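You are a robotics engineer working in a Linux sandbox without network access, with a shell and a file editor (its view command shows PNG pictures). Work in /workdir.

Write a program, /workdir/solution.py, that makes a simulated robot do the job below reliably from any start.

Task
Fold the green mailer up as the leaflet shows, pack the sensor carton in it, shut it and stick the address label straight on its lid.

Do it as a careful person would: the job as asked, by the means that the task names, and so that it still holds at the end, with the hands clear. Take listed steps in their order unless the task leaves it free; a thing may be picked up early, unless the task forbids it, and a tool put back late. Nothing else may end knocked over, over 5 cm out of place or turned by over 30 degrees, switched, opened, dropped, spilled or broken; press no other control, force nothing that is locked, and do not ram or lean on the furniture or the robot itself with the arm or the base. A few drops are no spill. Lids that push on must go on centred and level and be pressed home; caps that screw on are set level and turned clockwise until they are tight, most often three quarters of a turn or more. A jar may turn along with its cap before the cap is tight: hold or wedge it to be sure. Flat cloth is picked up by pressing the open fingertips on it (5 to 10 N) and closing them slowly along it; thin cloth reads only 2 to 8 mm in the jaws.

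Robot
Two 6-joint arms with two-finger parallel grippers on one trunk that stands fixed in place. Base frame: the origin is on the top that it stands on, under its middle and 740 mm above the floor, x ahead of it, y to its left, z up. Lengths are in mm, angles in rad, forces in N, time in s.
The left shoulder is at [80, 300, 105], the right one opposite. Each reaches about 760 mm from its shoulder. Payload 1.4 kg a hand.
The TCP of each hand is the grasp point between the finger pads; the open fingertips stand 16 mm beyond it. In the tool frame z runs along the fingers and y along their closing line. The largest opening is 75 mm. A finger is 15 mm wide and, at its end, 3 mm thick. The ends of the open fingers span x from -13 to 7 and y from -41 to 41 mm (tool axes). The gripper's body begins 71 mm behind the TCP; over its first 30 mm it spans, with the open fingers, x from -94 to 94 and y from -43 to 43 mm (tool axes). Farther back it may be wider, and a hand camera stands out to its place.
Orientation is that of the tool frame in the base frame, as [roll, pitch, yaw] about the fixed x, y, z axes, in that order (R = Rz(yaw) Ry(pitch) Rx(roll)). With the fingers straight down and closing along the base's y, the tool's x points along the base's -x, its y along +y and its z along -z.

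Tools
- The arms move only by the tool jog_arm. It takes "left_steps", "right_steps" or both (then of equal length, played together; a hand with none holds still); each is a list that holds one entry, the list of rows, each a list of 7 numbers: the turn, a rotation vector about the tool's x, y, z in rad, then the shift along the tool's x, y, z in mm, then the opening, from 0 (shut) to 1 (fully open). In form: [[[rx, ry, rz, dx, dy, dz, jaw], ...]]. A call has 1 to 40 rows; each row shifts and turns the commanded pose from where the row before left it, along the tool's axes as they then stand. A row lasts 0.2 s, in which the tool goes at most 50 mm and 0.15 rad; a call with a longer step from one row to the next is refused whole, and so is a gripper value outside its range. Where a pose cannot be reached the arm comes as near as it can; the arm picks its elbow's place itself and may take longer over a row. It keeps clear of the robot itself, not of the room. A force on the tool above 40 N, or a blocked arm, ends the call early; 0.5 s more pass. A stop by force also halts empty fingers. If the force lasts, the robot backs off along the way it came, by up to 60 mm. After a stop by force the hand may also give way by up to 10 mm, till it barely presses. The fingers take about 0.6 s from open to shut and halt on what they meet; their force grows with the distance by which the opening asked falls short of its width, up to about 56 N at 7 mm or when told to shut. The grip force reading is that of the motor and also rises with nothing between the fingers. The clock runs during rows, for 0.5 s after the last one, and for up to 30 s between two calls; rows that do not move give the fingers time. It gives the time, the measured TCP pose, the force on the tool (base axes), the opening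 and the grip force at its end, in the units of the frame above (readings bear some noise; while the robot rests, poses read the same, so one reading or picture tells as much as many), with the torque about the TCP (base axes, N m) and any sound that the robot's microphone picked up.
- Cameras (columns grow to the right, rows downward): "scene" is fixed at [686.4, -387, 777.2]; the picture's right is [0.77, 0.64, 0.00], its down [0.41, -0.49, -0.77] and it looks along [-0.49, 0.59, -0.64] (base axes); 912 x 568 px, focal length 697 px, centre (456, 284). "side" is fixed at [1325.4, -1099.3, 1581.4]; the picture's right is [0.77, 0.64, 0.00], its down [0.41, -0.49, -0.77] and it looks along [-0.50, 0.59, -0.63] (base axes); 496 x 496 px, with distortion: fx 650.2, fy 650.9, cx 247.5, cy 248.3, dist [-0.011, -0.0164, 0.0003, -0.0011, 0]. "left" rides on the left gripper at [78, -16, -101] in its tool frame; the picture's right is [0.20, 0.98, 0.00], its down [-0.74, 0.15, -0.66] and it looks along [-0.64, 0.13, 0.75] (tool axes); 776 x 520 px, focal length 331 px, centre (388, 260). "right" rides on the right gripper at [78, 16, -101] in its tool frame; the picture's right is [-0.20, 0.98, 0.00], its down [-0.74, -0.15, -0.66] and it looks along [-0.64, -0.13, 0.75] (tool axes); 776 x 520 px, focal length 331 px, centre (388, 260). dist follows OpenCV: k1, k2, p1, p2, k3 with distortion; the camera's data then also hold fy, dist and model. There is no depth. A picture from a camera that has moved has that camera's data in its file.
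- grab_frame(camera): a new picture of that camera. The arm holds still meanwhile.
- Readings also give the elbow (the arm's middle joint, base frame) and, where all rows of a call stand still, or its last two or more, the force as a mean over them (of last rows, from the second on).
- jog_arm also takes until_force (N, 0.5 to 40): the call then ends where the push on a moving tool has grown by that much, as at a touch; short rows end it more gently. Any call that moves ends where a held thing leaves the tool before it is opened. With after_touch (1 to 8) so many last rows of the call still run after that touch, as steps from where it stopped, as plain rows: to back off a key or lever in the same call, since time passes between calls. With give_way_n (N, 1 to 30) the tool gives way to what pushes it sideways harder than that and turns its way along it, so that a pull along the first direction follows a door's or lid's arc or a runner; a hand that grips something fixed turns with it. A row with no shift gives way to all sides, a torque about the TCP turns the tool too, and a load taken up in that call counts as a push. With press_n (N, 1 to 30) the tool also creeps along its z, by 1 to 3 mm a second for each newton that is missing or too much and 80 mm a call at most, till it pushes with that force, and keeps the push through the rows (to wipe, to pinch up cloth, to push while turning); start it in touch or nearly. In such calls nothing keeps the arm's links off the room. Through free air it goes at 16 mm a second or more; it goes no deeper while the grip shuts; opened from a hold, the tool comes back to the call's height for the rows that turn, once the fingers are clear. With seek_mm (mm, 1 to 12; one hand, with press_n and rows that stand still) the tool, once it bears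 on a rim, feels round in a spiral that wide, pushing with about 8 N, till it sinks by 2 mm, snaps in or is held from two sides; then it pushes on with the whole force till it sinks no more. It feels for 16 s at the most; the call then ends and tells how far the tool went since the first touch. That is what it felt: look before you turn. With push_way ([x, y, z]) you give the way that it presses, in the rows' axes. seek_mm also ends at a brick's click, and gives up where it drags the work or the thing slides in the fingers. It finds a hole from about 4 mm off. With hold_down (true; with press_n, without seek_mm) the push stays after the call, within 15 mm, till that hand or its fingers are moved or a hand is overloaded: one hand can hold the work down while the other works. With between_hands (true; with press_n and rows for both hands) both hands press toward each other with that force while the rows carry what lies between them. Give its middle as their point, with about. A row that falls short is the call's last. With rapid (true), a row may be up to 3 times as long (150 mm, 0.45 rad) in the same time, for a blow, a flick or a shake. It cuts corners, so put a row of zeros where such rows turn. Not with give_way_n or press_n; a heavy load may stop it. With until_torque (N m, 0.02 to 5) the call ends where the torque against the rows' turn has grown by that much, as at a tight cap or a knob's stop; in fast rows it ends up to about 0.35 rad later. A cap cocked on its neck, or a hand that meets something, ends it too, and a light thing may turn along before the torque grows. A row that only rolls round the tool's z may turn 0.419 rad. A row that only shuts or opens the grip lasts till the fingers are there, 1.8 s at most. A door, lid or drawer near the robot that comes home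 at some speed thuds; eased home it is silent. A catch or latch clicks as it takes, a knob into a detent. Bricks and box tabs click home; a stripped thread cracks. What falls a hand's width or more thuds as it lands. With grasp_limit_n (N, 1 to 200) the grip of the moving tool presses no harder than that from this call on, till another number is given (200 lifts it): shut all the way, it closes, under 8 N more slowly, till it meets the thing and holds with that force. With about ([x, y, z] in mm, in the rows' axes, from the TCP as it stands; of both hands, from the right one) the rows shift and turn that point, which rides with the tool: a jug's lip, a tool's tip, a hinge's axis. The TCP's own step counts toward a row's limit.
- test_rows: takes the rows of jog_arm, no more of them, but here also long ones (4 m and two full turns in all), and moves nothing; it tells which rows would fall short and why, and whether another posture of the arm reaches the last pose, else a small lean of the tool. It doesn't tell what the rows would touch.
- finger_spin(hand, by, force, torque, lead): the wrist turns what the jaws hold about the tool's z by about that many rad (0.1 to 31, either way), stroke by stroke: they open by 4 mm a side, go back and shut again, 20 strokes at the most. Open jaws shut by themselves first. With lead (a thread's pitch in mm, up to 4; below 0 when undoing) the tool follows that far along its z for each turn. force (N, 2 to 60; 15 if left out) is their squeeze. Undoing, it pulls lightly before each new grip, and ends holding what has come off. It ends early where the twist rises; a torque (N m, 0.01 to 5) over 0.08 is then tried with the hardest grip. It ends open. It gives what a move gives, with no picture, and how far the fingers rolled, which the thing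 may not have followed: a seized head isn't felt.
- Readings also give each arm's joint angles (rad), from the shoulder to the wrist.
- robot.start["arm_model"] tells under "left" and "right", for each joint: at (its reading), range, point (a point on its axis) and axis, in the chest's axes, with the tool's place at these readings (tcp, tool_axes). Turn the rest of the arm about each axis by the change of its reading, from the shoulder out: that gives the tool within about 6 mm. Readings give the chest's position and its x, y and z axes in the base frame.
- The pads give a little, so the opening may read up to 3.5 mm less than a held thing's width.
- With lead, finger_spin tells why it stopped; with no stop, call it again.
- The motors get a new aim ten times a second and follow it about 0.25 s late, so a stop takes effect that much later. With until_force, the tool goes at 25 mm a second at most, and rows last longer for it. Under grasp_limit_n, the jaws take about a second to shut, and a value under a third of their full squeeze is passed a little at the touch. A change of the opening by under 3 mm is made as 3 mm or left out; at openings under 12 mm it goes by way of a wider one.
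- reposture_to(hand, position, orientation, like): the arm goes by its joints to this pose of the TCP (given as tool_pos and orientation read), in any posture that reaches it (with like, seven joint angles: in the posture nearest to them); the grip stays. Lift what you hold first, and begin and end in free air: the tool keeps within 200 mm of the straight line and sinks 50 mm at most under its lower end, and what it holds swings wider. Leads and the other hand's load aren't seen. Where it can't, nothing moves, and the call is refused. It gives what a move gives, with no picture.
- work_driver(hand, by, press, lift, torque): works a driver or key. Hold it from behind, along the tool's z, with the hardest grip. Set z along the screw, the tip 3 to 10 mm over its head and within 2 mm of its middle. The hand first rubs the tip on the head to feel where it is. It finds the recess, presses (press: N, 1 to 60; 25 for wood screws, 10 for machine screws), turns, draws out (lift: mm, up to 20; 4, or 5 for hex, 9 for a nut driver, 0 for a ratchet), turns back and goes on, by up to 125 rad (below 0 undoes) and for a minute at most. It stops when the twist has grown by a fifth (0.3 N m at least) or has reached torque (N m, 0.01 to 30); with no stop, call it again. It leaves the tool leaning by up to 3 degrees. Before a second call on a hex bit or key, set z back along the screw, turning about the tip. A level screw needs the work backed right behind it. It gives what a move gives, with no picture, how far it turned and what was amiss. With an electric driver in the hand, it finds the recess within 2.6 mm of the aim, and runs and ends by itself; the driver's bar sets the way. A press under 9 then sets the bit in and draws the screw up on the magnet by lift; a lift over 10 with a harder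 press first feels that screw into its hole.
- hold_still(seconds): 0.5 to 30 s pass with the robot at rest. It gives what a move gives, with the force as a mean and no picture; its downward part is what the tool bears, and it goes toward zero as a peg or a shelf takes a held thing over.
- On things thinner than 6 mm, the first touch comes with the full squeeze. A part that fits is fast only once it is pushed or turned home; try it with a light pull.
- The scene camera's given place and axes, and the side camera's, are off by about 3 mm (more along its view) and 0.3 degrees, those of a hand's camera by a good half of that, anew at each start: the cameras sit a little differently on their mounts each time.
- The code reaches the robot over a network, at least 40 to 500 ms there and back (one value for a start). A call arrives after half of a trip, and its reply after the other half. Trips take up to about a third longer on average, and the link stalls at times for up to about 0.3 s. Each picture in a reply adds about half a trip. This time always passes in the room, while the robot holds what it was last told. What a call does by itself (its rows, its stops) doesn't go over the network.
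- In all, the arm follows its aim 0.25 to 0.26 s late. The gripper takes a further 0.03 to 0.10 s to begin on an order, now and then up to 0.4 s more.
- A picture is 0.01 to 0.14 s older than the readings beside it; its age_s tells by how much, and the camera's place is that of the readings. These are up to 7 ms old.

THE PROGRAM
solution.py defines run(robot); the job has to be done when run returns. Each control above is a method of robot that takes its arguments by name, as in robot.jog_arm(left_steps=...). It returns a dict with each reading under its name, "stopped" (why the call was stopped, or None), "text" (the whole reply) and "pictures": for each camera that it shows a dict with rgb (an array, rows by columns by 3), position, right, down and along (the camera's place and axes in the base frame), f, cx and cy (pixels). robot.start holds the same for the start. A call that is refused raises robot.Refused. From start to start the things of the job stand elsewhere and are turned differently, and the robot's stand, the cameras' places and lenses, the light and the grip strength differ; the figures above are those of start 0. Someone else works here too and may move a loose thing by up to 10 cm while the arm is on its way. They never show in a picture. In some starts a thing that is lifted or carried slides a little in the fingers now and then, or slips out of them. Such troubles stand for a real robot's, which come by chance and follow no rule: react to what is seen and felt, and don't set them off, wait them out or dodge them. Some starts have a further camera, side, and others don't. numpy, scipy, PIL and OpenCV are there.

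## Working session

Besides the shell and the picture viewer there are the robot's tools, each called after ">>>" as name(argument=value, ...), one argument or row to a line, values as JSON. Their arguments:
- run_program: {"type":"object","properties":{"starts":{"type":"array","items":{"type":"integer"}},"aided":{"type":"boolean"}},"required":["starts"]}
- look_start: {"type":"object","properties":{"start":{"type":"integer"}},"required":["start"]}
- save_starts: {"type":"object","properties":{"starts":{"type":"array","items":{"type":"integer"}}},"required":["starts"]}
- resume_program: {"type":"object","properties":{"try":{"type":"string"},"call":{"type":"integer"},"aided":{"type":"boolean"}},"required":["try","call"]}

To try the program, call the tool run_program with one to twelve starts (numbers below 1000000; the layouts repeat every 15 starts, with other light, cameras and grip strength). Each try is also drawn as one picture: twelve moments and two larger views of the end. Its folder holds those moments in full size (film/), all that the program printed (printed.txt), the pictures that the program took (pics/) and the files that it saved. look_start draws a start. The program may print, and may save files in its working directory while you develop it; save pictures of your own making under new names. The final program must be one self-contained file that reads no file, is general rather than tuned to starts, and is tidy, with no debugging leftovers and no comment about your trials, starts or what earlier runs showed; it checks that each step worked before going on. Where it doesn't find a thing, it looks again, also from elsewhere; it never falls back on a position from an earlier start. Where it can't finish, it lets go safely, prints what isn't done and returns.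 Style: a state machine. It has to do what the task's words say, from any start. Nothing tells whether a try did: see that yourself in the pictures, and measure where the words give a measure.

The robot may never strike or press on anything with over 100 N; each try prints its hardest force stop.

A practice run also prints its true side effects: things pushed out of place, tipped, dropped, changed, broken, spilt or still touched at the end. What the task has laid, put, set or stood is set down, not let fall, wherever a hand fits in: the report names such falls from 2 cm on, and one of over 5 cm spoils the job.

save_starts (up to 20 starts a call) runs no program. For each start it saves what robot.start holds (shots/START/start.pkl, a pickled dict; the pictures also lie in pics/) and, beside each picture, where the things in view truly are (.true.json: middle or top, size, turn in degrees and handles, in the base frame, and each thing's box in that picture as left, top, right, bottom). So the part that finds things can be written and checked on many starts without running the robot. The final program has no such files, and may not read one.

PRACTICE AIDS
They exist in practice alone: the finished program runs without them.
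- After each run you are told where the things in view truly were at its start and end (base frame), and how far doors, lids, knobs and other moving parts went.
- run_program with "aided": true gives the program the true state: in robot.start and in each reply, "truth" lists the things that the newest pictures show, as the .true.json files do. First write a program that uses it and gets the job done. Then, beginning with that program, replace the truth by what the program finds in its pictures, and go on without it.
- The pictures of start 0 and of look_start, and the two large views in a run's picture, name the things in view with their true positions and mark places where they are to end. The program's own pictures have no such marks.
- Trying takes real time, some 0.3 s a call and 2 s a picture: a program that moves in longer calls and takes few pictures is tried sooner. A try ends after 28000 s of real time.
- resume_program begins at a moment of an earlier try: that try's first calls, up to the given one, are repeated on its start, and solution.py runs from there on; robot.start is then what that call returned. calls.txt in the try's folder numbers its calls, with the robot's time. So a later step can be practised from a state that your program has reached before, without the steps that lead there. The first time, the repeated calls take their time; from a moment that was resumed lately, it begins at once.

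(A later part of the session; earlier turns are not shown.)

```bash
cd /workdir; cat src/b_vision.py
```

```text
from a_geom import *
from functools import partial


# ---------------------------------------------------------------- pictures

AREA = 60.0  # mm2 of wrong colour that weigh as much as a slight surprise
MAST = [(vec(0, 0, 0), 900 * Z, 24), (vec(0, 0, 0), 60 * Z, 52)]


class View:
    """A picture with the readings that belong to it."""

    def __init__(self, camera, picture, readings):
        self.camera, self.readings, self.rgb = camera, readings, picture["rgb"]
        self.f, self.centre = picture["f"], vec(picture["cx"], picture["cy"]) - 0.5
        self.given = frame(picture["position"],
                           orthonormal(np.column_stack([picture[k] for k in ("right", "down", "along")])))
        self.pose = self.given
        self.smooth = cv2.GaussianBlur(self.rgb.astype(np.float32), (0, 0), 0.8)
        r, g, b = np.moveaxis(self.smooth, 2, 0)
        self.excess = np.minimum(g - r, 4 * (g - b) + 0.4 * g)
        self.green = self.excess / (g + r + 20)
        self.hidden, self.shrink = np.zeros(self.green.shape, np.uint8), 4 if camera in HANDS else 2

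    def project(self, points):
        local = apply(inv(self.pose), points)
        return self.centre + self.f * local[..., :2] / np.maximum(local[..., 2:], 1e-3)

    def rays(self, pixels):
        flat = (np.asarray(pixels, float) - self.centre) / self.f
        return np.concatenate([flat, np.ones(flat.shape[:-1] + (1,))], -1) @ self.pose[:3, :3].T

    def on_level(self, pixels, height):
        rays = self.rays(pixels)
        return self.pose[:3, 3] + rays * ((height - self.pose[2, 3]) / rays[..., 2:])

    def inside(self, pixels, border=3):
        size = vec(*self.green.shape[::-1])
        return ((pixels > border) & (pixels < size - 1 - border)).all(-1)

    def sample(self, image, pixels):
        return map_coordinates(image, [pixels[..., 1], pixels[..., 0]], order=1, mode="nearest")

    def free(self, pixels):
        return self.inside(pixels) & (self.sample(self.hidden, pixels) == 0)

    def cover(self, hulls, shrink=1):
        """The mask of what convex bodies cover, `shrink` times smaller than the picture."""
        mask, back = np.zeros(self.green[::shrink, ::shrink].shape, np.uint8), inv(self.pose)
        for hull in hulls:
            local = apply(back, hull)
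            ahead = local[:, 2] > 12
            if not ahead.all():
                near, local = local[~ahead], local[ahead]
                share = (local[:, None, 2:] - 12) / (local[:, None, 2:] - near[:, 2:])
                local = np.vstack([local, (local[:, None] * (1 - share) + near * share).reshape(-1, 3)])
            if len(local):
                pixels = (self.centre + self.f * local[:, :2] / local[:, 2:]) * 8 / shrink
                cv2.fillConvexPoly(mask, cv2.convexHull(pixels.astype(np.int32)), 1, shift=3)
        return mask

    def hide(self, hulls):
        self.hidden = cv2.dilate(self.cover(hulls), np.ones((7, 7), np.uint8))
        evidence = np.clip((self.green - 0.07) / 0.04, np.where(self.hidden, 0, -1), 1)
        distance = 140 if self.camera in HANDS else np.linalg.norm(self.pose[:3, 3] - 300 * X)
        self.evidence = evidence[::self.shrink, ::self.shrink] * (self.shrink * distance / self.f) ** 2

    def silhouette(self, frames):
        return self.cover([apply(T, PANELS[name].slab) for name, T in frames.items()])

    def overlap(self, frames):
        eye = self.pose[:3, 3]
        faces = [apply(T, PANELS[name].faces[int((eye - T[:3, 3]) @ T[:3, 2] > CARD / 2)]) for name, T in frames.items()]
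        return (self.evidence * self.cover(faces, self.shrink)).sum()

    def from_above(self, xs, ys, height, image):
        """`image` laid out on a level plane (rows by x, columns by y), and where that is really seen."""
        grid = np.stack([*np.meshgrid(xs, ys, indexing="ij"), np.full((len(xs), len(ys)), height)], -1)
        pixels = self.project(grid).astype(np.float32)
        return cv2.remap(image, pixels[..., 0], pixels[..., 1], cv2.INTER_LINEAR), self.free(pixels)

    def green_ends(self, pixels, normals, reach):
        """How far along each normal the green ends, nearest first; nan where it doesn't within reach."""
        steps = np.arange(-np.ceil(reach.max()) - 4, np.ceil(reach.max()) + 4.1, 1.0)
        line = pixels[:, None] + normals[:, None] * steps[:, None]
        excess, green, free = self.sample(self.excess, line), self.sample(self.green, line), self.free(line)
        fall = excess[:, 1:-3] - excess[:, 3:-1]
        before, peak, after = fall[:, :-2], fall[:, 1:-1], fall[:, 2:]
        within = green[:, :-6]
        beyond = np.minimum(np.minimum(green[:, 4:-2], green[:, 5:-1]), green[:, 6:])
        good = ((peak >= before) & (peak > after) & (peak > 0.2 * excess[:, :-6]) & (within > 0.05)
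                & (beyond < 0.5 * within) & free[:, :-6] & free[:, 6:])
        where = steps[3:-3] + 0.5 * (before - after) / np.minimum(before - 2 * peak + after, -1e-6)
        distance = np.where(good & (np.abs(where) < reach[:, None]), np.abs(where), np.inf)
        nearest = distance.argmin(1)[:, None]
        return np.where(np.isfinite(distance.min(1)), np.take_along_axis(where, nearest, 1)[:, 0], np.nan)


def find_table_edge(view):
    """How far ahead the table ends: the strongest change of colour along a line across the robot's front."""
    xs, ys = np.arange(250, 600, 2.0), np.arange(-450, 650, 5.0)
    colours, seen = view.from_above(xs, ys, 0, np.log(view.smooth + 15))
    seen &= view.from_above(xs, ys, 0, view.green)[0] < 0.04
    scores = np.zeros(len(xs))
    for i in range(10, len(xs) - 10):
        usable = seen[i - 10:i + 11].all(0)
        if usable.sum() > 25:
            scores[i] = min(np.linalg.norm(np.median(colours[i - k, usable] - colours[i + k, usable], 0))
                            for k in (2, 5, 10))
    return xs[np.flatnonzero(scores > 0.6 * scores.max())[0]] + 2, scores.max()


def climb(score, start, sizes, scale=(1, 1, 1)):
    """Improve two shifts and a turn by steps of the given sizes."""
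    for size in sizes:
        for steps in (cuboid((0, -1, 1), (0, -1, 1), [0]), cuboid([0], [0], (0, -1, 1))):
            start = max(start + size * steps * scale, key=score)
    return start


def level(place, height=0.0):
    return frame((*place[:2], height), rot(Z, place[2]))


def read_pose(readings, hand):
    return frame(readings[hand + "_tool_pos"],
                 Rotation.from_euler("xyz", readings[hand + "_orientation"]).as_matrix())


def read_joints(readings, hand):
    return np.array(readings[hand + "_joint angles"])[JOINTS]


class Tracker:
    """One Gaussian estimate of the arms' and cameras' errors and of the mailer's place and folds.

    Each picture updates it by fitting the cut edges of the mailer's panels to where the green ends.
    """

    def __init__(self, arms):
        self.arms, self.slots, mean, spread = arms, {}, [], []

        def add(name, sigmas, values=0.0):
            self.slots[name] = slice(len(mean), len(mean) + len(sigmas))
            mean.extend(np.broadcast_to(values, len(sigmas)))
            spread.extend(sigmas)

        for hand in HANDS:
            add((hand, "zero"), [0.012, 0.012, 0.012, 0.04, 0.04, 0.04])
            add((hand, "flex"), [1e-6, 0.002, 0.002, 0.006, 0.006, 1e-6], [0, 0.001, 0.001, 0.012, 0.012, 0])
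            add((hand, "stand"), [5, 5, 2.5])
            add((hand, "mount"), [1.0, 1.0, 1.3, 0.003, 0.003, 0.003])
        add(("scene", "mount"), [4, 4, 7, 0.007, 0.007, 0.007])
        add(("scene", "jitter"), [1e-3] * 6)
        add("base", [30, 30, 10])
        for name in CREASES:
            add(name, [0.2])
        for hand in HANDS:
            add((hand, "jitter"), [1e-3] * 6)
        self.x, self.P = np.array(mean, float), np.diag(np.square(spread))
        self.mailer = np.arange(self.slots["base"].start, self.slots[CREASES[-1]].stop)
        self.fixed = set()

    def __getitem__(self, name):
        return self.x[self.slots[name]]

    def reset(self, name, value, sigma):
        slot = self.slots[name]
        self.x[slot] = value
        self.P[slot, :] = self.P[:, slot] = 0
        self.P[slot, slot] = np.diag(np.broadcast_to(np.square(sigma), len(self[name])))

    def loosen(self, name, sigma):
        slot = self.slots[name]
        self.P[slot, slot] += np.diag(np.broadcast_to(np.square(sigma), len(self[name])))

    def sigma(self, name):
        return np.sqrt(np.diag(self.P)[self.slots[name]])

    def angle(self, name):
        return self[name][0]

    def base(self):
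        return level(self["base"])

    def frames(self):
        return panel_frames(self.base(), {name: self.angle(name) for name in CREASES})

    def joint_errors(self, hand, q):
        return self[hand, "zero"] + self[hand, "flex"] * self.arms[hand].weight_torques(q)

    def true_joints(self, readings, hand):
        q = self.arms[hand].solve(read_pose(readings, hand))
        q = read_joints(readings, hand) if q is None else q
        return q + self.joint_errors(hand, q)

    def true_pose(self, readings, hand):
        return frame(self[hand, "stand"]) @ self.arms[hand].pose(self.true_joints(readings, hand))

    def true_chain(self, hand, q):
        """Like Arm.chain, but where the arm truly is at joint readings q."""
        tool, points, axes = self.arms[hand].chain(q + self.joint_errors(hand, q))
        return frame(self[hand, "stand"]) @ tool, points + self[hand, "stand"], axes

    def joints_for(self, hand, T):
        """The joint readings at which the tool truly has pose T; None if there are none."""
        q = self.arms[hand].solve(frame(-self[hand, "stand"]) @ T)
        q = None if q is None else q - self.joint_errors(hand, q)
        return q if self.arms[hand].margin(q) > 0 else None

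    def locate(self, view):
        """Set the view's camera pose; give how it moves (shift, turn about the origin) with the state."""
        twists = np.zeros((6, len(self.x)))
        camera, pose = view.camera, view.given
        if camera in HANDS:
            q = self.true_joints(view.readings, camera)
            tool, points, axes = self.arms[camera].chain(q)
            pose = frame(self[camera, "stand"]) @ tool @ inv(read_pose(view.readings, camera)) @ pose
            joints = np.vstack([np.cross(points, axes).T, axes.T])
            twists[:, self.slots[camera, "zero"]] = joints
            twists[:, self.slots[camera, "flex"]] = joints * self.arms[camera].weight_torques(q)
            twists[:3, self.slots[camera, "stand"]] = np.eye(3)
        for name in ((camera, "mount"), (camera, "jitter")):
            pose = pose @ frame(self[name][:3], rotv(self[name][3:]))
            R = pose[:3, :3]
            twists[:, self.slots[name]] = np.block([[R, np.cross(pose[:3, 3], R.T).T], [np.zeros((3, 3)), R]])
        view.pose = pose
        return twists

    def hide_robot(self, view, things=()):
        hulls = list(things)
        capsules = list(MAST)
        for hand, arm in self.arms.items():
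            tool, points, axes = arm.chain(self.true_joints(view.readings, hand))
            stand = self[hand, "stand"]
            parts, links = arm.hand_parts(view.readings[hand + "_finger_gap"]), arm.links(points + stand, axes)
            if hand == view.camera:
                parts, links = parts[:5], links[:2]
            hulls += [apply(tool, part.corners) + stand for part in parts]
            capsules += links
        view.hide(hulls + [np.vstack([a + BALL * r, b + BALL * r]) for a, b, r in capsules])

    def edges(self, view):
        """Where green should end, at cut edges and at the outline: pixels, normals, slopes by the state, panels."""
        twists, frames, eye = self.locate(view), self.frames(), view.pose[:3, 3]
        parts = []
        for i, (name, panel) in enumerate(PANELS.items()):
            T = frames[name]
            face = CARD if apply(inv(T), eye)[2] > CARD / 2 else 0.0
            parts.append((apply(T, panel.spots + face * Z), apply(T, panel.spots + (CARD - face) * Z),
                          panel.normals @ T[:3, :3].T, np.cross(panel.normals, Z) @ T[:3, :3].T,
                          np.full(len(panel.spots), i), panel.cut))
        spots, behind, outs, alongs, owners, cut = map(np.concatenate, zip(*parts))
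        pixels = view.project(spots)
        tangents = view.project(spots + alongs * 0.1) - pixels
        normals = tangents[:, ::-1] * (1, -1) / (np.linalg.norm(tangents, axis=1)[:, None] + 1e-9)
        spread = ((view.project(spots + outs * 0.1) - pixels) * normals).sum(1) * 10
        normals *= np.where(spread < 0, -1, 1)[:, None]
        rim_width = ((view.project(behind) - pixels) * normals).sum(1)
        spots = np.where((~cut & (rim_width > 0))[:, None], behind, spots)
        pixels, local = view.project(spots), apply(inv(view.pose), spots)
        clear = view.sample(view.silhouette(frames), pixels + 2.5 * normals) == 0
        keep = (view.free(pixels) & (local[:, 2] > 25) & (np.abs(spread) > 0.15 * view.f / local[:, 2])
                & (clear | cut & (rim_width > 1.5)))
        for offset in (-3, 0, 4):
            hits = panels_hit(frames, eye, eye + view.rays((pixels + offset * normals)[keep]) * local[keep, 2:])
            hits[owners[keep], np.arange(keep.sum())] = np.inf
            unhidden = hits.min(0) > 1 + (4 if offset > 0 else -1) / local[keep, 2]
            keep[keep] = unhidden | ~cut[keep] & (offset <= 0)
        spots, pixels, normals, local, owners = (a[keep] for a in (spots, pixels, normals, local, owners))
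        pull = np.c_[normals, -(normals * local[:, :2]).sum(1) / local[:, 2]] * view.f / local[:, 2:]
        pull = pull @ view.pose[:3, :3].T
        wrench = np.c_[pull, np.cross(spots, pull)]
        slopes = -wrench @ twists

        def turning(point, axis):
            return np.radians(wrench @ np.r_[cross(point, axis), axis])

        slopes[:, self.slots["base"]] = np.c_[pull[:, :2], turning(frames["base"][:3, 3], Z)]
        for name, moved in CARRIES.items():
            T, panel = frames[name], PANELS[name]
            slopes[:, self.slots[name].start] = moved[owners] * turning(apply(T, panel.crease), T[:3, :3] @ panel.axis)
        return pixels, normals, slopes, owners, np.hypot(1, 1.0 * ~cut[keep] * view.f / local[:, 2])

    def fit(self, views, prior, spread):
        """Pull the state onto the edges in the views; give the information gained and which edges match."""
        stiffness = np.linalg.inv(spread)
        for share in (1, 1, 0.7, 0.5, 0.35, 0.22, 0.12, 0.05, 0, 0):
            information, pull, matched = stiffness.copy(), stiffness @ (prior - self.x), []
            for view in views:
                pixels, normals, slopes, owners, blur = self.edges(view)
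                if len(pixels):
                    reach = np.clip(share * 2.5 * np.sqrt(((slopes @ spread) * slopes).sum(1)), 0, 70) + 3.5 * blur
                    misses = view.green_ends(pixels, normals, reach)
                    miss = np.nan_to_num(misses)
                    weights = np.isfinite(misses) / (1 + (3.5 * miss / reach) ** 2) / (2.2 * blur ** 2 + reach ** 2 / 36)
                    information += slopes.T @ (slopes * weights[:, None])
                    pull += slopes.T @ (weights * miss)
                    matched.append(np.c_[owners, np.abs(np.nan_to_num(misses, nan=99)) < 1.8 * blur])
            self.x = self.x + np.linalg.solve(information, pull)
        return information, np.vstack([np.zeros((0, 2), int), *matched])

    def overlap(self, views):
        """By how many mm2 the mailer, as estimated, covers more green than other colours."""
        frames = self.frames()
        return sum(view.overlap(frames) for view in views)

    def oddness(self, prior):
        """How unlikely the mailer's state is; a big surprise counts for little more than a small one."""
        misses = (self.x - prior)[self.mailer]
        return (1.5 * np.log1p(misses ** 2 / np.diag(self.P)[self.mailer] / 2) + np.abs(misses) / 12).sum()

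    def search(self, views, prior):
        """Shift, turn and fold the estimate by trial until it covers the green."""
        def score(name, value):
            self[name][:] = value
            return self.overlap(views) / AREA - self.oddness(prior)

        for view in views:
            self.locate(view)
        for sizes in ((40, 40, 20, 10, 5), (8, 4, 2)):
            self["base"][:] = climb(partial(score, "base"), self["base"].copy(), sizes, (1, 1, 0.3))
            for name in CREASES:
                angle = self.angle(name)
                if name not in self.fixed:
                    self[name][0] = max(angle, prior[self.slots[name]][0], angle - 4, angle + 4, *range(-10, 111, 10),
                                        key=partial(score, name))

    def scan(self, views, name):
        """Turn one crease to where most edges are found."""
        def score(angle):
            self[name][0], total = angle, 0.0
            for view in views:
                pixels, normals, slopes, _, blur = self.edges(view)
                if len(pixels):
                    reach = 1.8 * blur + 2 * np.abs(slopes[:, self.slots[name].start])
                    total += (np.isfinite(view.green_ends(pixels, normals, reach)) - 0.5).sum() / 2
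            return total + self.overlap(views) / AREA

        self[name][0] = max(range(-8, 111, 4), key=score)

    def settle(self, views, prior):
        """Fit from the present state on; give its score, the state, the information and the edges that match."""
        surprise = np.zeros(len(prior))
        surprise[self.mailer] = (self.x - prior)[self.mailer]
        surprised = np.abs(surprise) > 2 * np.sqrt(np.diag(self.P))
        information, matched = self.fit(views, prior + surprise * surprised, self.P + np.diag(surprised * 36.0))
        others = np.delete(np.arange(len(prior)), self.mailer)
        drift = (self.x - prior)[others]
        score = (self.overlap(views) / AREA + (matched[:, 1] - 0.4).sum() / 2 - self.oddness(prior)
                 - drift @ np.linalg.solve(self.P[np.ix_(others, others)], drift) / 2)
        return score, self.x.copy(), information, matched

    def update(self, views, things=()):
        """Take views in. Gives the share of the mailer's edges that were found, or 0 if they were too few."""
        for view in views:
            self.reset((view.camera, "jitter"), 0, [0.5, 0.5, 0.5, 0.002, 0.002, 0.002] if view.camera in HANDS
                       else [0.3, 0.3, 0.3, 0.0003, 0.0003, 0.0003])
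            self.locate(view)
            self.hide_robot(view, things)
        prior, random, scanned = self.x.copy(), np.random.default_rng(0), {"base", *self.fixed}
        best = self.settle(views, prior)
        for attempt in range(7):
            self.x, (owners, found) = best[1].copy(), best[3].T
            wanting = dict(zip(PANELS, np.bincount(owners, 0.55 - found, len(PANELS))))
            worst = max(wanting, key=lambda name: wanting[name] * (name not in scanned))
            if attempt < 2 and (attempt == 0 or (found - 0.8).sum() < 0):
                self.x = best[1].copy() if attempt else prior.copy()
                self.search(views, prior)
            elif worst not in scanned and wanting[worst] > 2.5 and (found - 0.5).sum() > 0:
                self.scan(views, worst)
                scanned.add(worst)
            elif (found - 0.7).sum() < 0:
                self.x += np.linalg.cholesky(self.P) @ random.standard_normal(len(prior))
            else:
                continue
            best = max(best, self.settle(views, prior), key=lambda result: result[0])
        _, self.x, information, self.matched = best
        share = self.matched[:, 1].mean() if self.matched[:, 1].sum() >= 20 else 0.0
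        if share > 0.6:
            P = np.linalg.inv(information)
            self.P = (P + P.T) / 2
        else:
            self.x, share = prior, 0.0
        for view in views:
            self.locate(view)
        return share

    def search_blank(self, view):
        """Find the flat blank anywhere on the table; give the share of it that is seen green."""
        self.locate(view)
        self.hide_robot(view)
        cell, half = 5.0, 60
        xs, ys = np.arange(-250, 800, cell), np.arange(-700, 900, cell)
        green, seen = view.from_above(xs, ys, CARD, view.green)
        evidence = np.where(seen, np.where(green > 0.06, 1, -0.6), 0).astype(np.float32)
        best = (-np.inf,)
        for yaw in range(0, 360, 3):
            shape = np.zeros((2 * half + 1, 2 * half + 1), np.float32)
            for panel in PANELS.values():
                corners = (panel.corners @ rot(Z, yaw)[:2, :2].T / cell + half)[:, ::-1]
                cv2.fillConvexPoly(shape, np.round(corners * 16).astype(np.int32), 1, shift=4)
            scores = cv2.matchTemplate(evidence, shape, cv2.TM_CCORR) / shape.sum()
            i, j = np.unravel_index(scores.argmax(), scores.shape)
            best = max(best, (scores[i, j], xs[i + half], ys[j + half], (yaw + 180) % 360 - 180))
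        self.reset("base", best[1:], [8, 8, 3])
        return best[0]


# ---------------------------------------------------------------- the carton and the label
# Carton frame: origin under its middle, x along it, y toward the blue band of its top.
# Label frame: origin in its middle, x toward the end that juts over the feeder, z out of the printed face.

CARTON = vec(115, 56, 32)
CARTON_CORNERS = cuboid((-0.5, 0.5), (-0.5, 0.5), (0, 1)) * CARTON
LABEL = vec(94, 62)
LABEL_HEIGHT = 75.0
FEEDER = vec(-98, -57, -LABEL_HEIGHT), vec(20, 57, 0)


def find_carton(views):
    """The carton's place by its blue; None if it isn't seen."""
    band = cuboid((-0.5, 0.5), (-0.5, -0.08), [1]) * CARTON
    xs, ys, seeds, evidence = np.arange(-100, 560, 5.0), np.arange(-650, 650, 5.0), [], []
    for view in views:
        r, g, b = np.moveaxis(view.smooth, 2, 0)
        blue = np.clip((np.minimum(b - r, 4 * (b - g)) / (b + r + 20) - 0.2) / 0.06, -0.6, 1)
        blue = np.where(view.hidden, 0, cv2.morphologyEx(blue, cv2.MORPH_CLOSE, np.ones((3, 3)))).astype(np.float32)
        above, seen = view.from_above(xs, ys, CARTON[2], blue)
        density = cv2.blur(np.maximum(above, 0) * seen, (9, 9))
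        i, j = np.unravel_index(density.argmax(), density.shape)
        if density[i, j] > 0.2:
            seeds += [vec(xs[i], ys[j], yaw) for yaw in range(0, 360, 45)]
        evidence.append(blue[::2, ::2] / view.f ** 2 * 4 * np.sum((view.pose[:3, 3] - (xs[i], ys[j], 0)) ** 2))

    def score(place):
        T = level(place)
        return sum((blue * (view.cover([apply(T, CARTON_CORNERS)], 2) - 1.3 * view.cover([apply(T, band)], 2))).sum()
                   for view, blue in zip(views, evidence))

    if not seeds:
        return None
    place = max((climb(score, seed, (16, 16, 12, 8, 6, 4)) for seed in seeds), key=score)
    place = climb(score, place, (4, 3, 2, 2, 1, 1, 0.5))
    return place if score(place) > 2000 else None


def label_rim(inset, reach=LABEL[0]):
    """Spots `inset` mm inside the label's rim, up to `reach` mm from its printed end, and their normals."""
    (a, b), end = LABEL / 2 - inset, LABEL[0] / 2
    rows = [(-a, y, 0, -1, 0, 0) for y in np.arange(-26, 27, 2)]
    rows += [(x, s * b, 0, 0, s, 0) for x in np.arange(4 - end, reach - end - 3, 2) for s in SIDES]
    return np.hsplit(np.array(rows, float), 2)


def find_label(view):
    """The place of the white label on its dark feeder; None if it isn't seen."""
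    cell, half = 4.0, 32
    light = np.log(view.smooth.min(2) + 12)
    xs, ys = np.arange(-200, 600, cell), np.arange(-800, 800, cell)
    above, seen = view.from_above(xs, ys, LABEL_HEIGHT, light)
    above = np.where(seen, above, np.median(light)).astype(np.float32)
    grid, best = cuboid(*[np.arange(-half, half + 1) * cell] * 2, [0]), (-np.inf,)
    for yaw in range(0, 360, 6):
        local = (grid @ rot(Z, yaw))[:, :2].reshape(2 * half + 1, -1, 2)
        white = (np.abs(local) < LABEL / 2).all(2)
        dark = (local > FEEDER[0][:2]).all(2) & (local < FEEDER[1][:2]).all(2) & ~white
        scores = np.minimum.reduce([
            cv2.matchTemplate(above, (white / white.sum() - part / part.sum()).astype(np.float32), cv2.TM_CCORR)
            for part in (dark & (local[..., 1] > 31), dark & (local[..., 1] < -31), dark & (local[..., 0] < -47))])
        i, j = np.unravel_index(scores.argmax(), scores.shape)
        best = max(best, (scores[i, j], xs[i + half], ys[j + half], yaw))

    def contrasts(place, width):
        inside, outside = (view.project(apply(level(place, LABEL_HEIGHT), label_rim(inset, 58)[0]))
                           for inset in (width, -width))
        return (view.sample(light, inside) - view.sample(light, outside)) * (view.free(inside) & view.free(outside))

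    place = vec(*best[1:])
    for width, sizes in ((4, (4, 4, 2)), (2, (2, 1)), (0.8, (1, 0.5, 0.25))):
        place = climb(lambda trial: contrasts(trial, width).mean(), place, sizes)
    return place if (contrasts(place, 2.5) > 0.6).mean() > 0.8 else None


def fit_label(view, label_at, start, reach):
    """Fit three numbers, that `label_at` makes a frame of, to where a label covers green; None if there is none."""
    def contrasts(numbers, width):
        inside, outside = (view.project(apply(label_at(numbers), label_rim(inset, reach)[0]))
                           for inset in (width, -width))
        return (view.sample(green, outside) - view.sample(green, inside)) * (view.free(inside) & view.free(outside))

    green = np.clip(view.green / 0.14, 0, 1)
    for width, sizes in ((9, (8, 6, 4)), (4, (4, 2)), (2, (2, 1)), (0.8, (1, 0.5, 0.25))):
        start = climb(lambda trial: contrasts(trial, width).mean(), start, sizes)
    return start if (contrasts(start, 2) > 0.5).mean() > 0.55 else None
```

```bash
cd /workdir; cat src/c_motion.py
```

```text
from b_vision import *
from itertools import islice, product


# ---------------------------------------------------------------- moving

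class Failed(Exception):
    """A step did not work."""


class Crowded(Failed):
    """The robot wants more room between its arms."""


class Step:
    """A true pose of the tool, its opening, and what it is to exert there (N at `point`, N mm).

    For planning it also tells how the mailer will then stand and which panels may be touched.
    """

    def __init__(self, pose, gap=0.0, force=(0, 0, 0), point=TIP, torque=(0, 0, 0), frames=None, touch=()):
        self.pose, self.gap, self.frames, self.touch = pose, gap, frames, touch
        self.force, self.point, self.torque, self.beside = force, point, torque, None

    def wrench(self):
        return np.r_[self.force, cross(self.pose[:3, :3] @ self.point, self.force) + self.torque]


def paired(steps):
    """The steps that the two hands make at the same time."""
    for hand in HANDS:
        steps[hand].beside = steps[opposite(hand)]
    return steps


class Obstacles:
    """What one arm has to keep clear of."""

    def __init__(self, cell, hand, frames=None, other=None, skip=()):
        self.cell, self.hand, self.arm = cell, hand, cell.arms[hand]
        frames = cell.tracker.frames() if frames is None else frames
        clouds = [apply(frames[name], panel.cloud) for name, panel in PANELS.items() if name not in skip]
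        clouds += [cloud for name, cloud in cell.things.items() if name not in skip]
        self.cloud = np.vstack(clouds)
        name = opposite(hand)
        q, gap = other or (cell.where(name) if name in cell.holding else (cell.parking[name], 0))
        tool, points, axes = cell.tracker.true_chain(name, q)
        self.other_links = cell.arms[name].links(points, axes)
        self.other_hand = apply(tool, np.vstack([part.cloud for part in cell.arms[name].hand_parts(gap)]))

    def over_table(self, points):
        return np.maximum(points[..., 2], points[..., 0] - self.cell.table_edge - 5).min()

    def clearances(self, q, gap):
        """Room (mm) of the fingertips to the things, of the rest of the arm to them, and to the robot."""
        tool, points, axes = self.cell.tracker.true_chain(self.hand, q)
        parts, links = self.arm.hand_parts(gap), self.arm.links(points, axes)
        local = apply(inv(tool), self.cloud)
        local = np.vstack([local[np.abs(local + 90 * Z).max(1) < 170], 999 * Z])
        rooms = [min(part.distance(local) - CARD / 2, self.over_table(apply(tool, part.cloud))) for part in parts]
        rooms += [min(capsule_distance(self.cloud, *link), self.over_table(link[1]) - link[2]) for link in links[1:]]
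        corners = apply(tool, np.vstack([part.corners for part in parts[2:]]))
        spine = np.vstack([a + (b - a) * np.linspace(0, 1, 7)[:, None] for a, b, _ in links[2:4]])
        local = apply(inv(tool), self.other_hand)
        other = [part.distance(local) for part in parts]
        other += [capsule_distance(self.other_hand, *link) for link in links[2:]]
        other += [min(capsule_distance(corners, *link), capsule_distance(spine, *link) - 50) for link in self.other_links]
        own = [capsule_distance(corners, *capsule) for capsule in MAST + links[:2]]
        own += [capsule_distance(spine, *capsule) - 50 for capsule in MAST]
        own.append((points[5] - points[0]) @ cross(axes[1], Z) - 60)
        return min(rooms[:2]), min(rooms[2:]), min(min(own) - 5, (min(other) - self.cell.berth) / 2.5)

    def room(self, q, gap):
        return min(self.clearances(q, gap))

    def route(self, start, goal, gap, wanted=18.0):
        """Joint waypoints from start to goal that keep clear, by growing a tree from each end."""
        reach = vec(400, 400, 350, 220, 220, 110)
        ends = [(q, min(wanted, self.room(q, gap) - 1)) for q in (start, goal)]

        def length(a, b):
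            return np.linalg.norm((a - b) * reach, axis=-1)

        def clear_up_to(a, b, widening=0.12):
            last, count = a, int(length(a, b) / 14) + 1
            for q in a + (b - a) * (np.arange(1, count + 1) / count)[:, None]:
                need = min([wanted] + [least + widening * length(q, end) for end, least in ends])
                if self.room(q, gap) < need:
                    return last, False
                last = q
            return b, True

        def shortened(way):
            result, at = [], 0
            while at < len(way) - 1:
                at = next((i for i in range(len(way) - 1, at + 1, -1) if clear_up_to(way[at], way[i])[1]), at + 1)
                result.append(way[at])
            return result

        def drawn_back(q):
            pose = self.arm.pose(q)
            shifts = [-pose[:3, 2] * 45, 45 * Z, 80 * Z - pose[:3, 2] * 40, -pose[:3, 2] * 110]
            ends = [self.arm.solve(frame(shift) @ pose) for shift in shifts]
            return [[q]] + [[q, end] for end in ends if self.arm.margin(end) > 0.03 and clear_up_to(q, end, 0.02)[1]]

        if clear_up_to(start, goal)[1]:
            return [goal]
        trees = [drawn_back(start), drawn_back(goal)]
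        for first, second in sorted(product(*trees), key=lambda pair: len(pair[0] + pair[1])):
            if clear_up_to(first[-1], second[-1])[1]:
                return shortened(first + second[::-1])
        random = np.random.default_rng(0)
        low, high = (self.arm.limits + (0.08, -0.08)).T
        for attempt in range(250):
            centre = start + (goal - start) * random.random()
            aim = np.clip(centre + random.standard_normal(6) * (50 + attempt) / reach, low, high)
            ways = []
            for tree in trees if attempt % 2 else trees[::-1]:
                way = tree[length(np.array([way[-1] for way in tree]), aim).argmin()]
                aim, arrived = clear_up_to(way[-1], aim)
                if aim is way[-1]:
                    break
                tree.append(way + [aim])
                ways.append(tree[-1])
            if len(ways) == 2 and arrived:
                first, second = ways if attempt % 2 else ways[::-1]
                return shortened(first + second[-2::-1])
        if wanted > 5:
            return self.route(start, goal, gap, wanted / 2.2)
        raise Failed("found no free way for the %s arm" % self.hand)


BERTHS = (5, 25, 40, 60)  # mm kept from the other arm; the next is tried when the robot wants more


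def opposite(hand):
    return RIGHT if hand == LEFT else LEFT


PARKING = {hand: frame((165, y, 180), attitude(vec(0.1, y / 1900, -1), vec(-1, -y / 250, 0)))
           for hand, y in ((LEFT, 525), (RIGHT, -525))}


class Cell:
    """The robot, moved by true poses, and what is known of the things around it."""

    def __init__(self, robot):
        self.robot, self.readings = robot, robot.start
        self.arms = {hand: Arm(robot.start, hand) for hand in HANDS}
        self.tracker = Tracker(self.arms)
        self.aim = {hand: read_pose(robot.start, hand) for hand in HANDS}
        self.opening = {hand: self.gap(hand) for hand in HANDS}
        self.berth = BERTHS[0]
        self.correction = {hand: np.zeros(3) for hand in HANDS}
        self.things, self.table_edge, self.holding, self.adrift = {}, np.inf, {}, set()
        self.parking = {hand: self.arms[hand].solve(PARKING[hand]) for hand in HANDS}

    def joints(self, hand):
        return read_joints(self.readings, hand)

    def pose(self, hand):
        return self.tracker.true_pose(self.readings, hand)

    def gap(self, hand):
        return self.readings[hand + "_finger_gap"]

    def view(self, camera):
        view = View(camera, self.robot.grab_frame(camera=camera)["pictures"][camera], self.readings)
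        self.tracker.locate(view)
        return view

    def where(self, hand):
        return self.joints(hand), self.gap(hand)

    def planned_joints(self, hand, step):
        q = self.arms[hand].solve(step.pose)
        return None if q is None else q - self.tracker[hand, "zero"]

    def rate(self, hand, steps, floor=0.0):
        """The least room (about mm) that these steps (with no hand named: pairs of steps) leave,
        to things, to the robot and to the joints' stops."""
        checked, worst = [], np.inf
        for hand, step in product([hand], steps) if hand else (item for pair in steps for item in pair.items()):
            q = self.planned_joints(hand, step)
            worst = min(worst, np.degrees(self.arms[hand].margin(q)) - 3)
            if worst < floor:
                return -np.inf
            checked.append((hand, q, step))
        for hand, q, step in checked[::-2] + checked[-2::-2]:
            other = step.beside and (self.planned_joints(opposite(hand), step.beside), step.beside.gap)
            tips, rest, robot = Obstacles(self, hand, step.frames, other, step.touch).clearances(q, step.gap)
            worst = min(worst, rest + 2, robot)
            if worst < floor:
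                return -np.inf
        return worst

    def ranked(self, steps_of, options, count=1, ample=14.0):
        """The best few of options (bonus, hand, details), by the room that `steps_of(*details)` leave plus bonus."""
        found = []
        for bonus, hand, details in sorted(options, key=lambda option: -option[0]):
            bar = found[-1][0] if len(found) == count else -np.inf
            if ample + bonus > bar:
                score = bonus + min(ample, self.rate(hand, steps_of(*details), max(0.0, bar - bonus)))
                if score > bar:
                    found = sorted(found + [(score, hand, details)], key=lambda plan: -plan[0])[:count]
        return found

    def choose(self, what, steps_of, options):
        for _, hand, details in self.ranked(steps_of, options):
            return hand, details
        raise Failed("found no room to " + what)

    def aims(self, hand, steps):
        """The poses to command for these steps: soft joints need a lead to exert a force."""
        arm, result = self.arms[hand], []
        for step in steps:
            q = self.tracker.joints_for(hand, frame(self.correction[hand]) @ step.pose)
            if q is None:
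                raise Failed("the %s arm can't reach a pose" % hand)
            lead = arm.jacobian(q)[1].T @ step.wrench() / 1000 / SERVO_STIFFNESS
            result.append((arm.pose(np.clip(q + lead, *(arm.limits + (0.01, -0.01)).T)), step.gap))
        return result

    def as_rows(self, hand, aims):
        moves = [inv(before) @ pose for (before, _), (pose, _) in zip([(self.aim[hand], 0), *aims], aims)]
        return {hand + "_steps": [[np.r_[logv(move[:3, :3]), move[:3, 3], np.clip(gap / 75, 0, 1)].tolist()
                                   for move, (_, gap) in zip(moves, aims)]]}

    def passes(self, hand, aims):
        """Ask the robot whether it would let the hand go through these aims beside the other arm."""
        if opposite(hand) not in self.holding and self.parked(opposite(hand)):
            return True
        rows = self.as_rows(hand, aims[::-1 - len(aims) // 40][::-1])
        return "other arm" not in self.robot.test_rows(**rows)["text"]

    def play(self, aims, pace, turn=0.14, **options):
        """Run through the aims of one hand or both, by at most `pace` mm a row. False if it was stopped."""
        rows, last = {hand: [] for hand in aims}, {hand: (self.aim[hand], self.opening[hand]) for hand in aims}
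        for index in range(max(map(len, aims.values()))):
            goals = {hand: way[min(index, len(way) - 1)] for hand, way in aims.items()}
            moves = [inv(last[hand][0]) @ goal[0] for hand, goal in goals.items()]
            count = int(max(max(np.linalg.norm(M[:3, 3]) / pace, np.linalg.norm(logv(M[:3, :3])) / turn)
                            for M in moves)) + 1
            for hand, (pose, gap) in goals.items():
                before = last[hand][1] if min(last[hand][1], gap) > 12 else gap
                rows[hand] += [(blend(last[hand][0], pose, t), before * (1 - t) + gap * t)
                               for t in np.arange(1, count + 1) / count]
            last = goals
        for first in range(0, len(rows[hand]), 40):
            call = {}
            for hand in aims:
                part = rows[hand][first:first + 40]
                call.update(self.as_rows(hand, part))
                self.aim[hand], self.opening[hand] = part[-1]
            self.readings = self.robot.jog_arm(**call, **options)
            astray = [hand for hand in aims
                      if self.readings["stopped"] or hand + " hand out of reach" in self.readings["text"]]
            for hand in astray:
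                self.aim[hand] = read_pose(self.readings, hand)
                self.adrift.add(hand)
            if astray:
                return False
        return True

    def anchor(self, hand):
        """After a stop the robot's aim is known only roughly: set it anew, in free air."""
        if hand in self.adrift:
            aim = self.aim[hand]
            self.readings = self.robot.reposture_to(
                hand=hand, position=aim[:3, 3].tolist(), like=self.readings[hand + "_joint angles"],
                orientation=Rotation.from_matrix(aim[:3, :3]).as_euler("xyz").tolist())
            self.adrift.discard(hand)

    def move(self, hand, steps, pace=15, **options):
        return self.play({hand: self.aims(hand, steps)}, pace, **options)

    def trim(self, hand, step, axes=np.eye(3), times=2):
        """Correct this and the following commands by what the fingertips miss of a step, along the given axes."""
        for _ in range(times):
            miss = axes.T @ axes @ (apply(step.pose, TIP) - apply(self.pose(hand), TIP))
            if np.linalg.norm(miss) < 1.2:
                break
            miss *= min(1, 15 / np.linalg.norm(miss))
            self.correction[hand] += miss
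            self.play({hand: [(frame(miss) @ self.aim[hand], self.opening[hand])]}, 10)

    def softness(self, hand, direction):
        """By how many mm the fingertips give way in a direction to a newton along it."""
        arm = self.arms[hand]
        torques = arm.jacobian(self.joints(hand))[1].T @ Step(self.aim[hand], force=direction).wrench()
        return (torques ** 2 / SERVO_STIFFNESS).sum() / 1000

    def bear(self, hand, force):
        """Make the fingertips exert a further force where they are."""
        arm = self.arms[hand]
        q = arm.solve(self.aim[hand])
        lead = arm.jacobian(q)[1].T @ Step(self.aim[hand], force=force).wrench() / 1000 / SERVO_STIFFNESS
        self.play({hand: [(arm.pose(q + lead), self.opening[hand])]}, 10)

    def hold_down(self, hand, force, gap):
        """Press down until released; the fingers then open to `gap`."""
        self.holding[hand] = self.aim[hand], gap
        self.bear(hand, -force * Z)

    def release(self):
        while self.holding:
            hand, (unloaded, gap) = self.holding.popitem()
            self.play({hand: [(unloaded, self.opening[hand])]}, 10)
            self.draw_off(hand, gap, 45)

    def draw_off(self, hand, gap, distance):
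        """Open the fingers where they are and draw them back."""
        self.opening[hand], aim = gap, self.aim[hand]
        self.play({hand: [(aim, gap)] * 3 + [(aim @ frame(-distance * Z), gap)]}, 15)

    def set_gap(self, hand, gap, **options):
        self.opening[hand] = gap
        return self.play({hand: [(self.aim[hand], gap)]}, 1, **options)

    def travel(self, hand, pose, gap=0.0):
        """Go through free air to a pose."""
        arm, start = self.arms[hand], self.joints(hand)
        goal = self.tracker.joints_for(hand, pose)
        if goal is None:
            raise Failed("the %s arm can't reach a pose" % hand)
        obstacles = Obstacles(self, hand, other=self.where(opposite(hand)))
        for wanted in (18, 28, 40):
            way, aims = [start] + obstacles.route(start, goal, max(gap, self.gap(hand)), wanted), []
            for a, b in zip(way, way[1:]):
                count = int(np.abs((b - a) * (1.2, 1.2, 1, 1, 1, 1)).max() / 0.11) + 1
                aims += [(arm.pose(a + (b - a) * t), gap) for t in np.arange(1, count + 1) / count]
            if self.passes(hand, aims):
                break
        else:
            raise Crowded("the %s arm can't get past the other one" % hand)
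        self.correction[hand][:] = 0
        if not self.play({hand: aims}, 48, 0.148):
            raise Failed("the %s arm met something on its way" % hand)
        self.anchor(hand)

    def parked(self, hand):
        return np.abs(self.joints(hand) - self.parking[hand]).max() < 0.15

    def park(self, hand):
        if hand not in self.holding and not self.parked(hand):
            self.travel(hand, PARKING[hand])

    def wait(self, seconds):
        self.readings = self.robot.hold_still(seconds=max(0.5, seconds))
```

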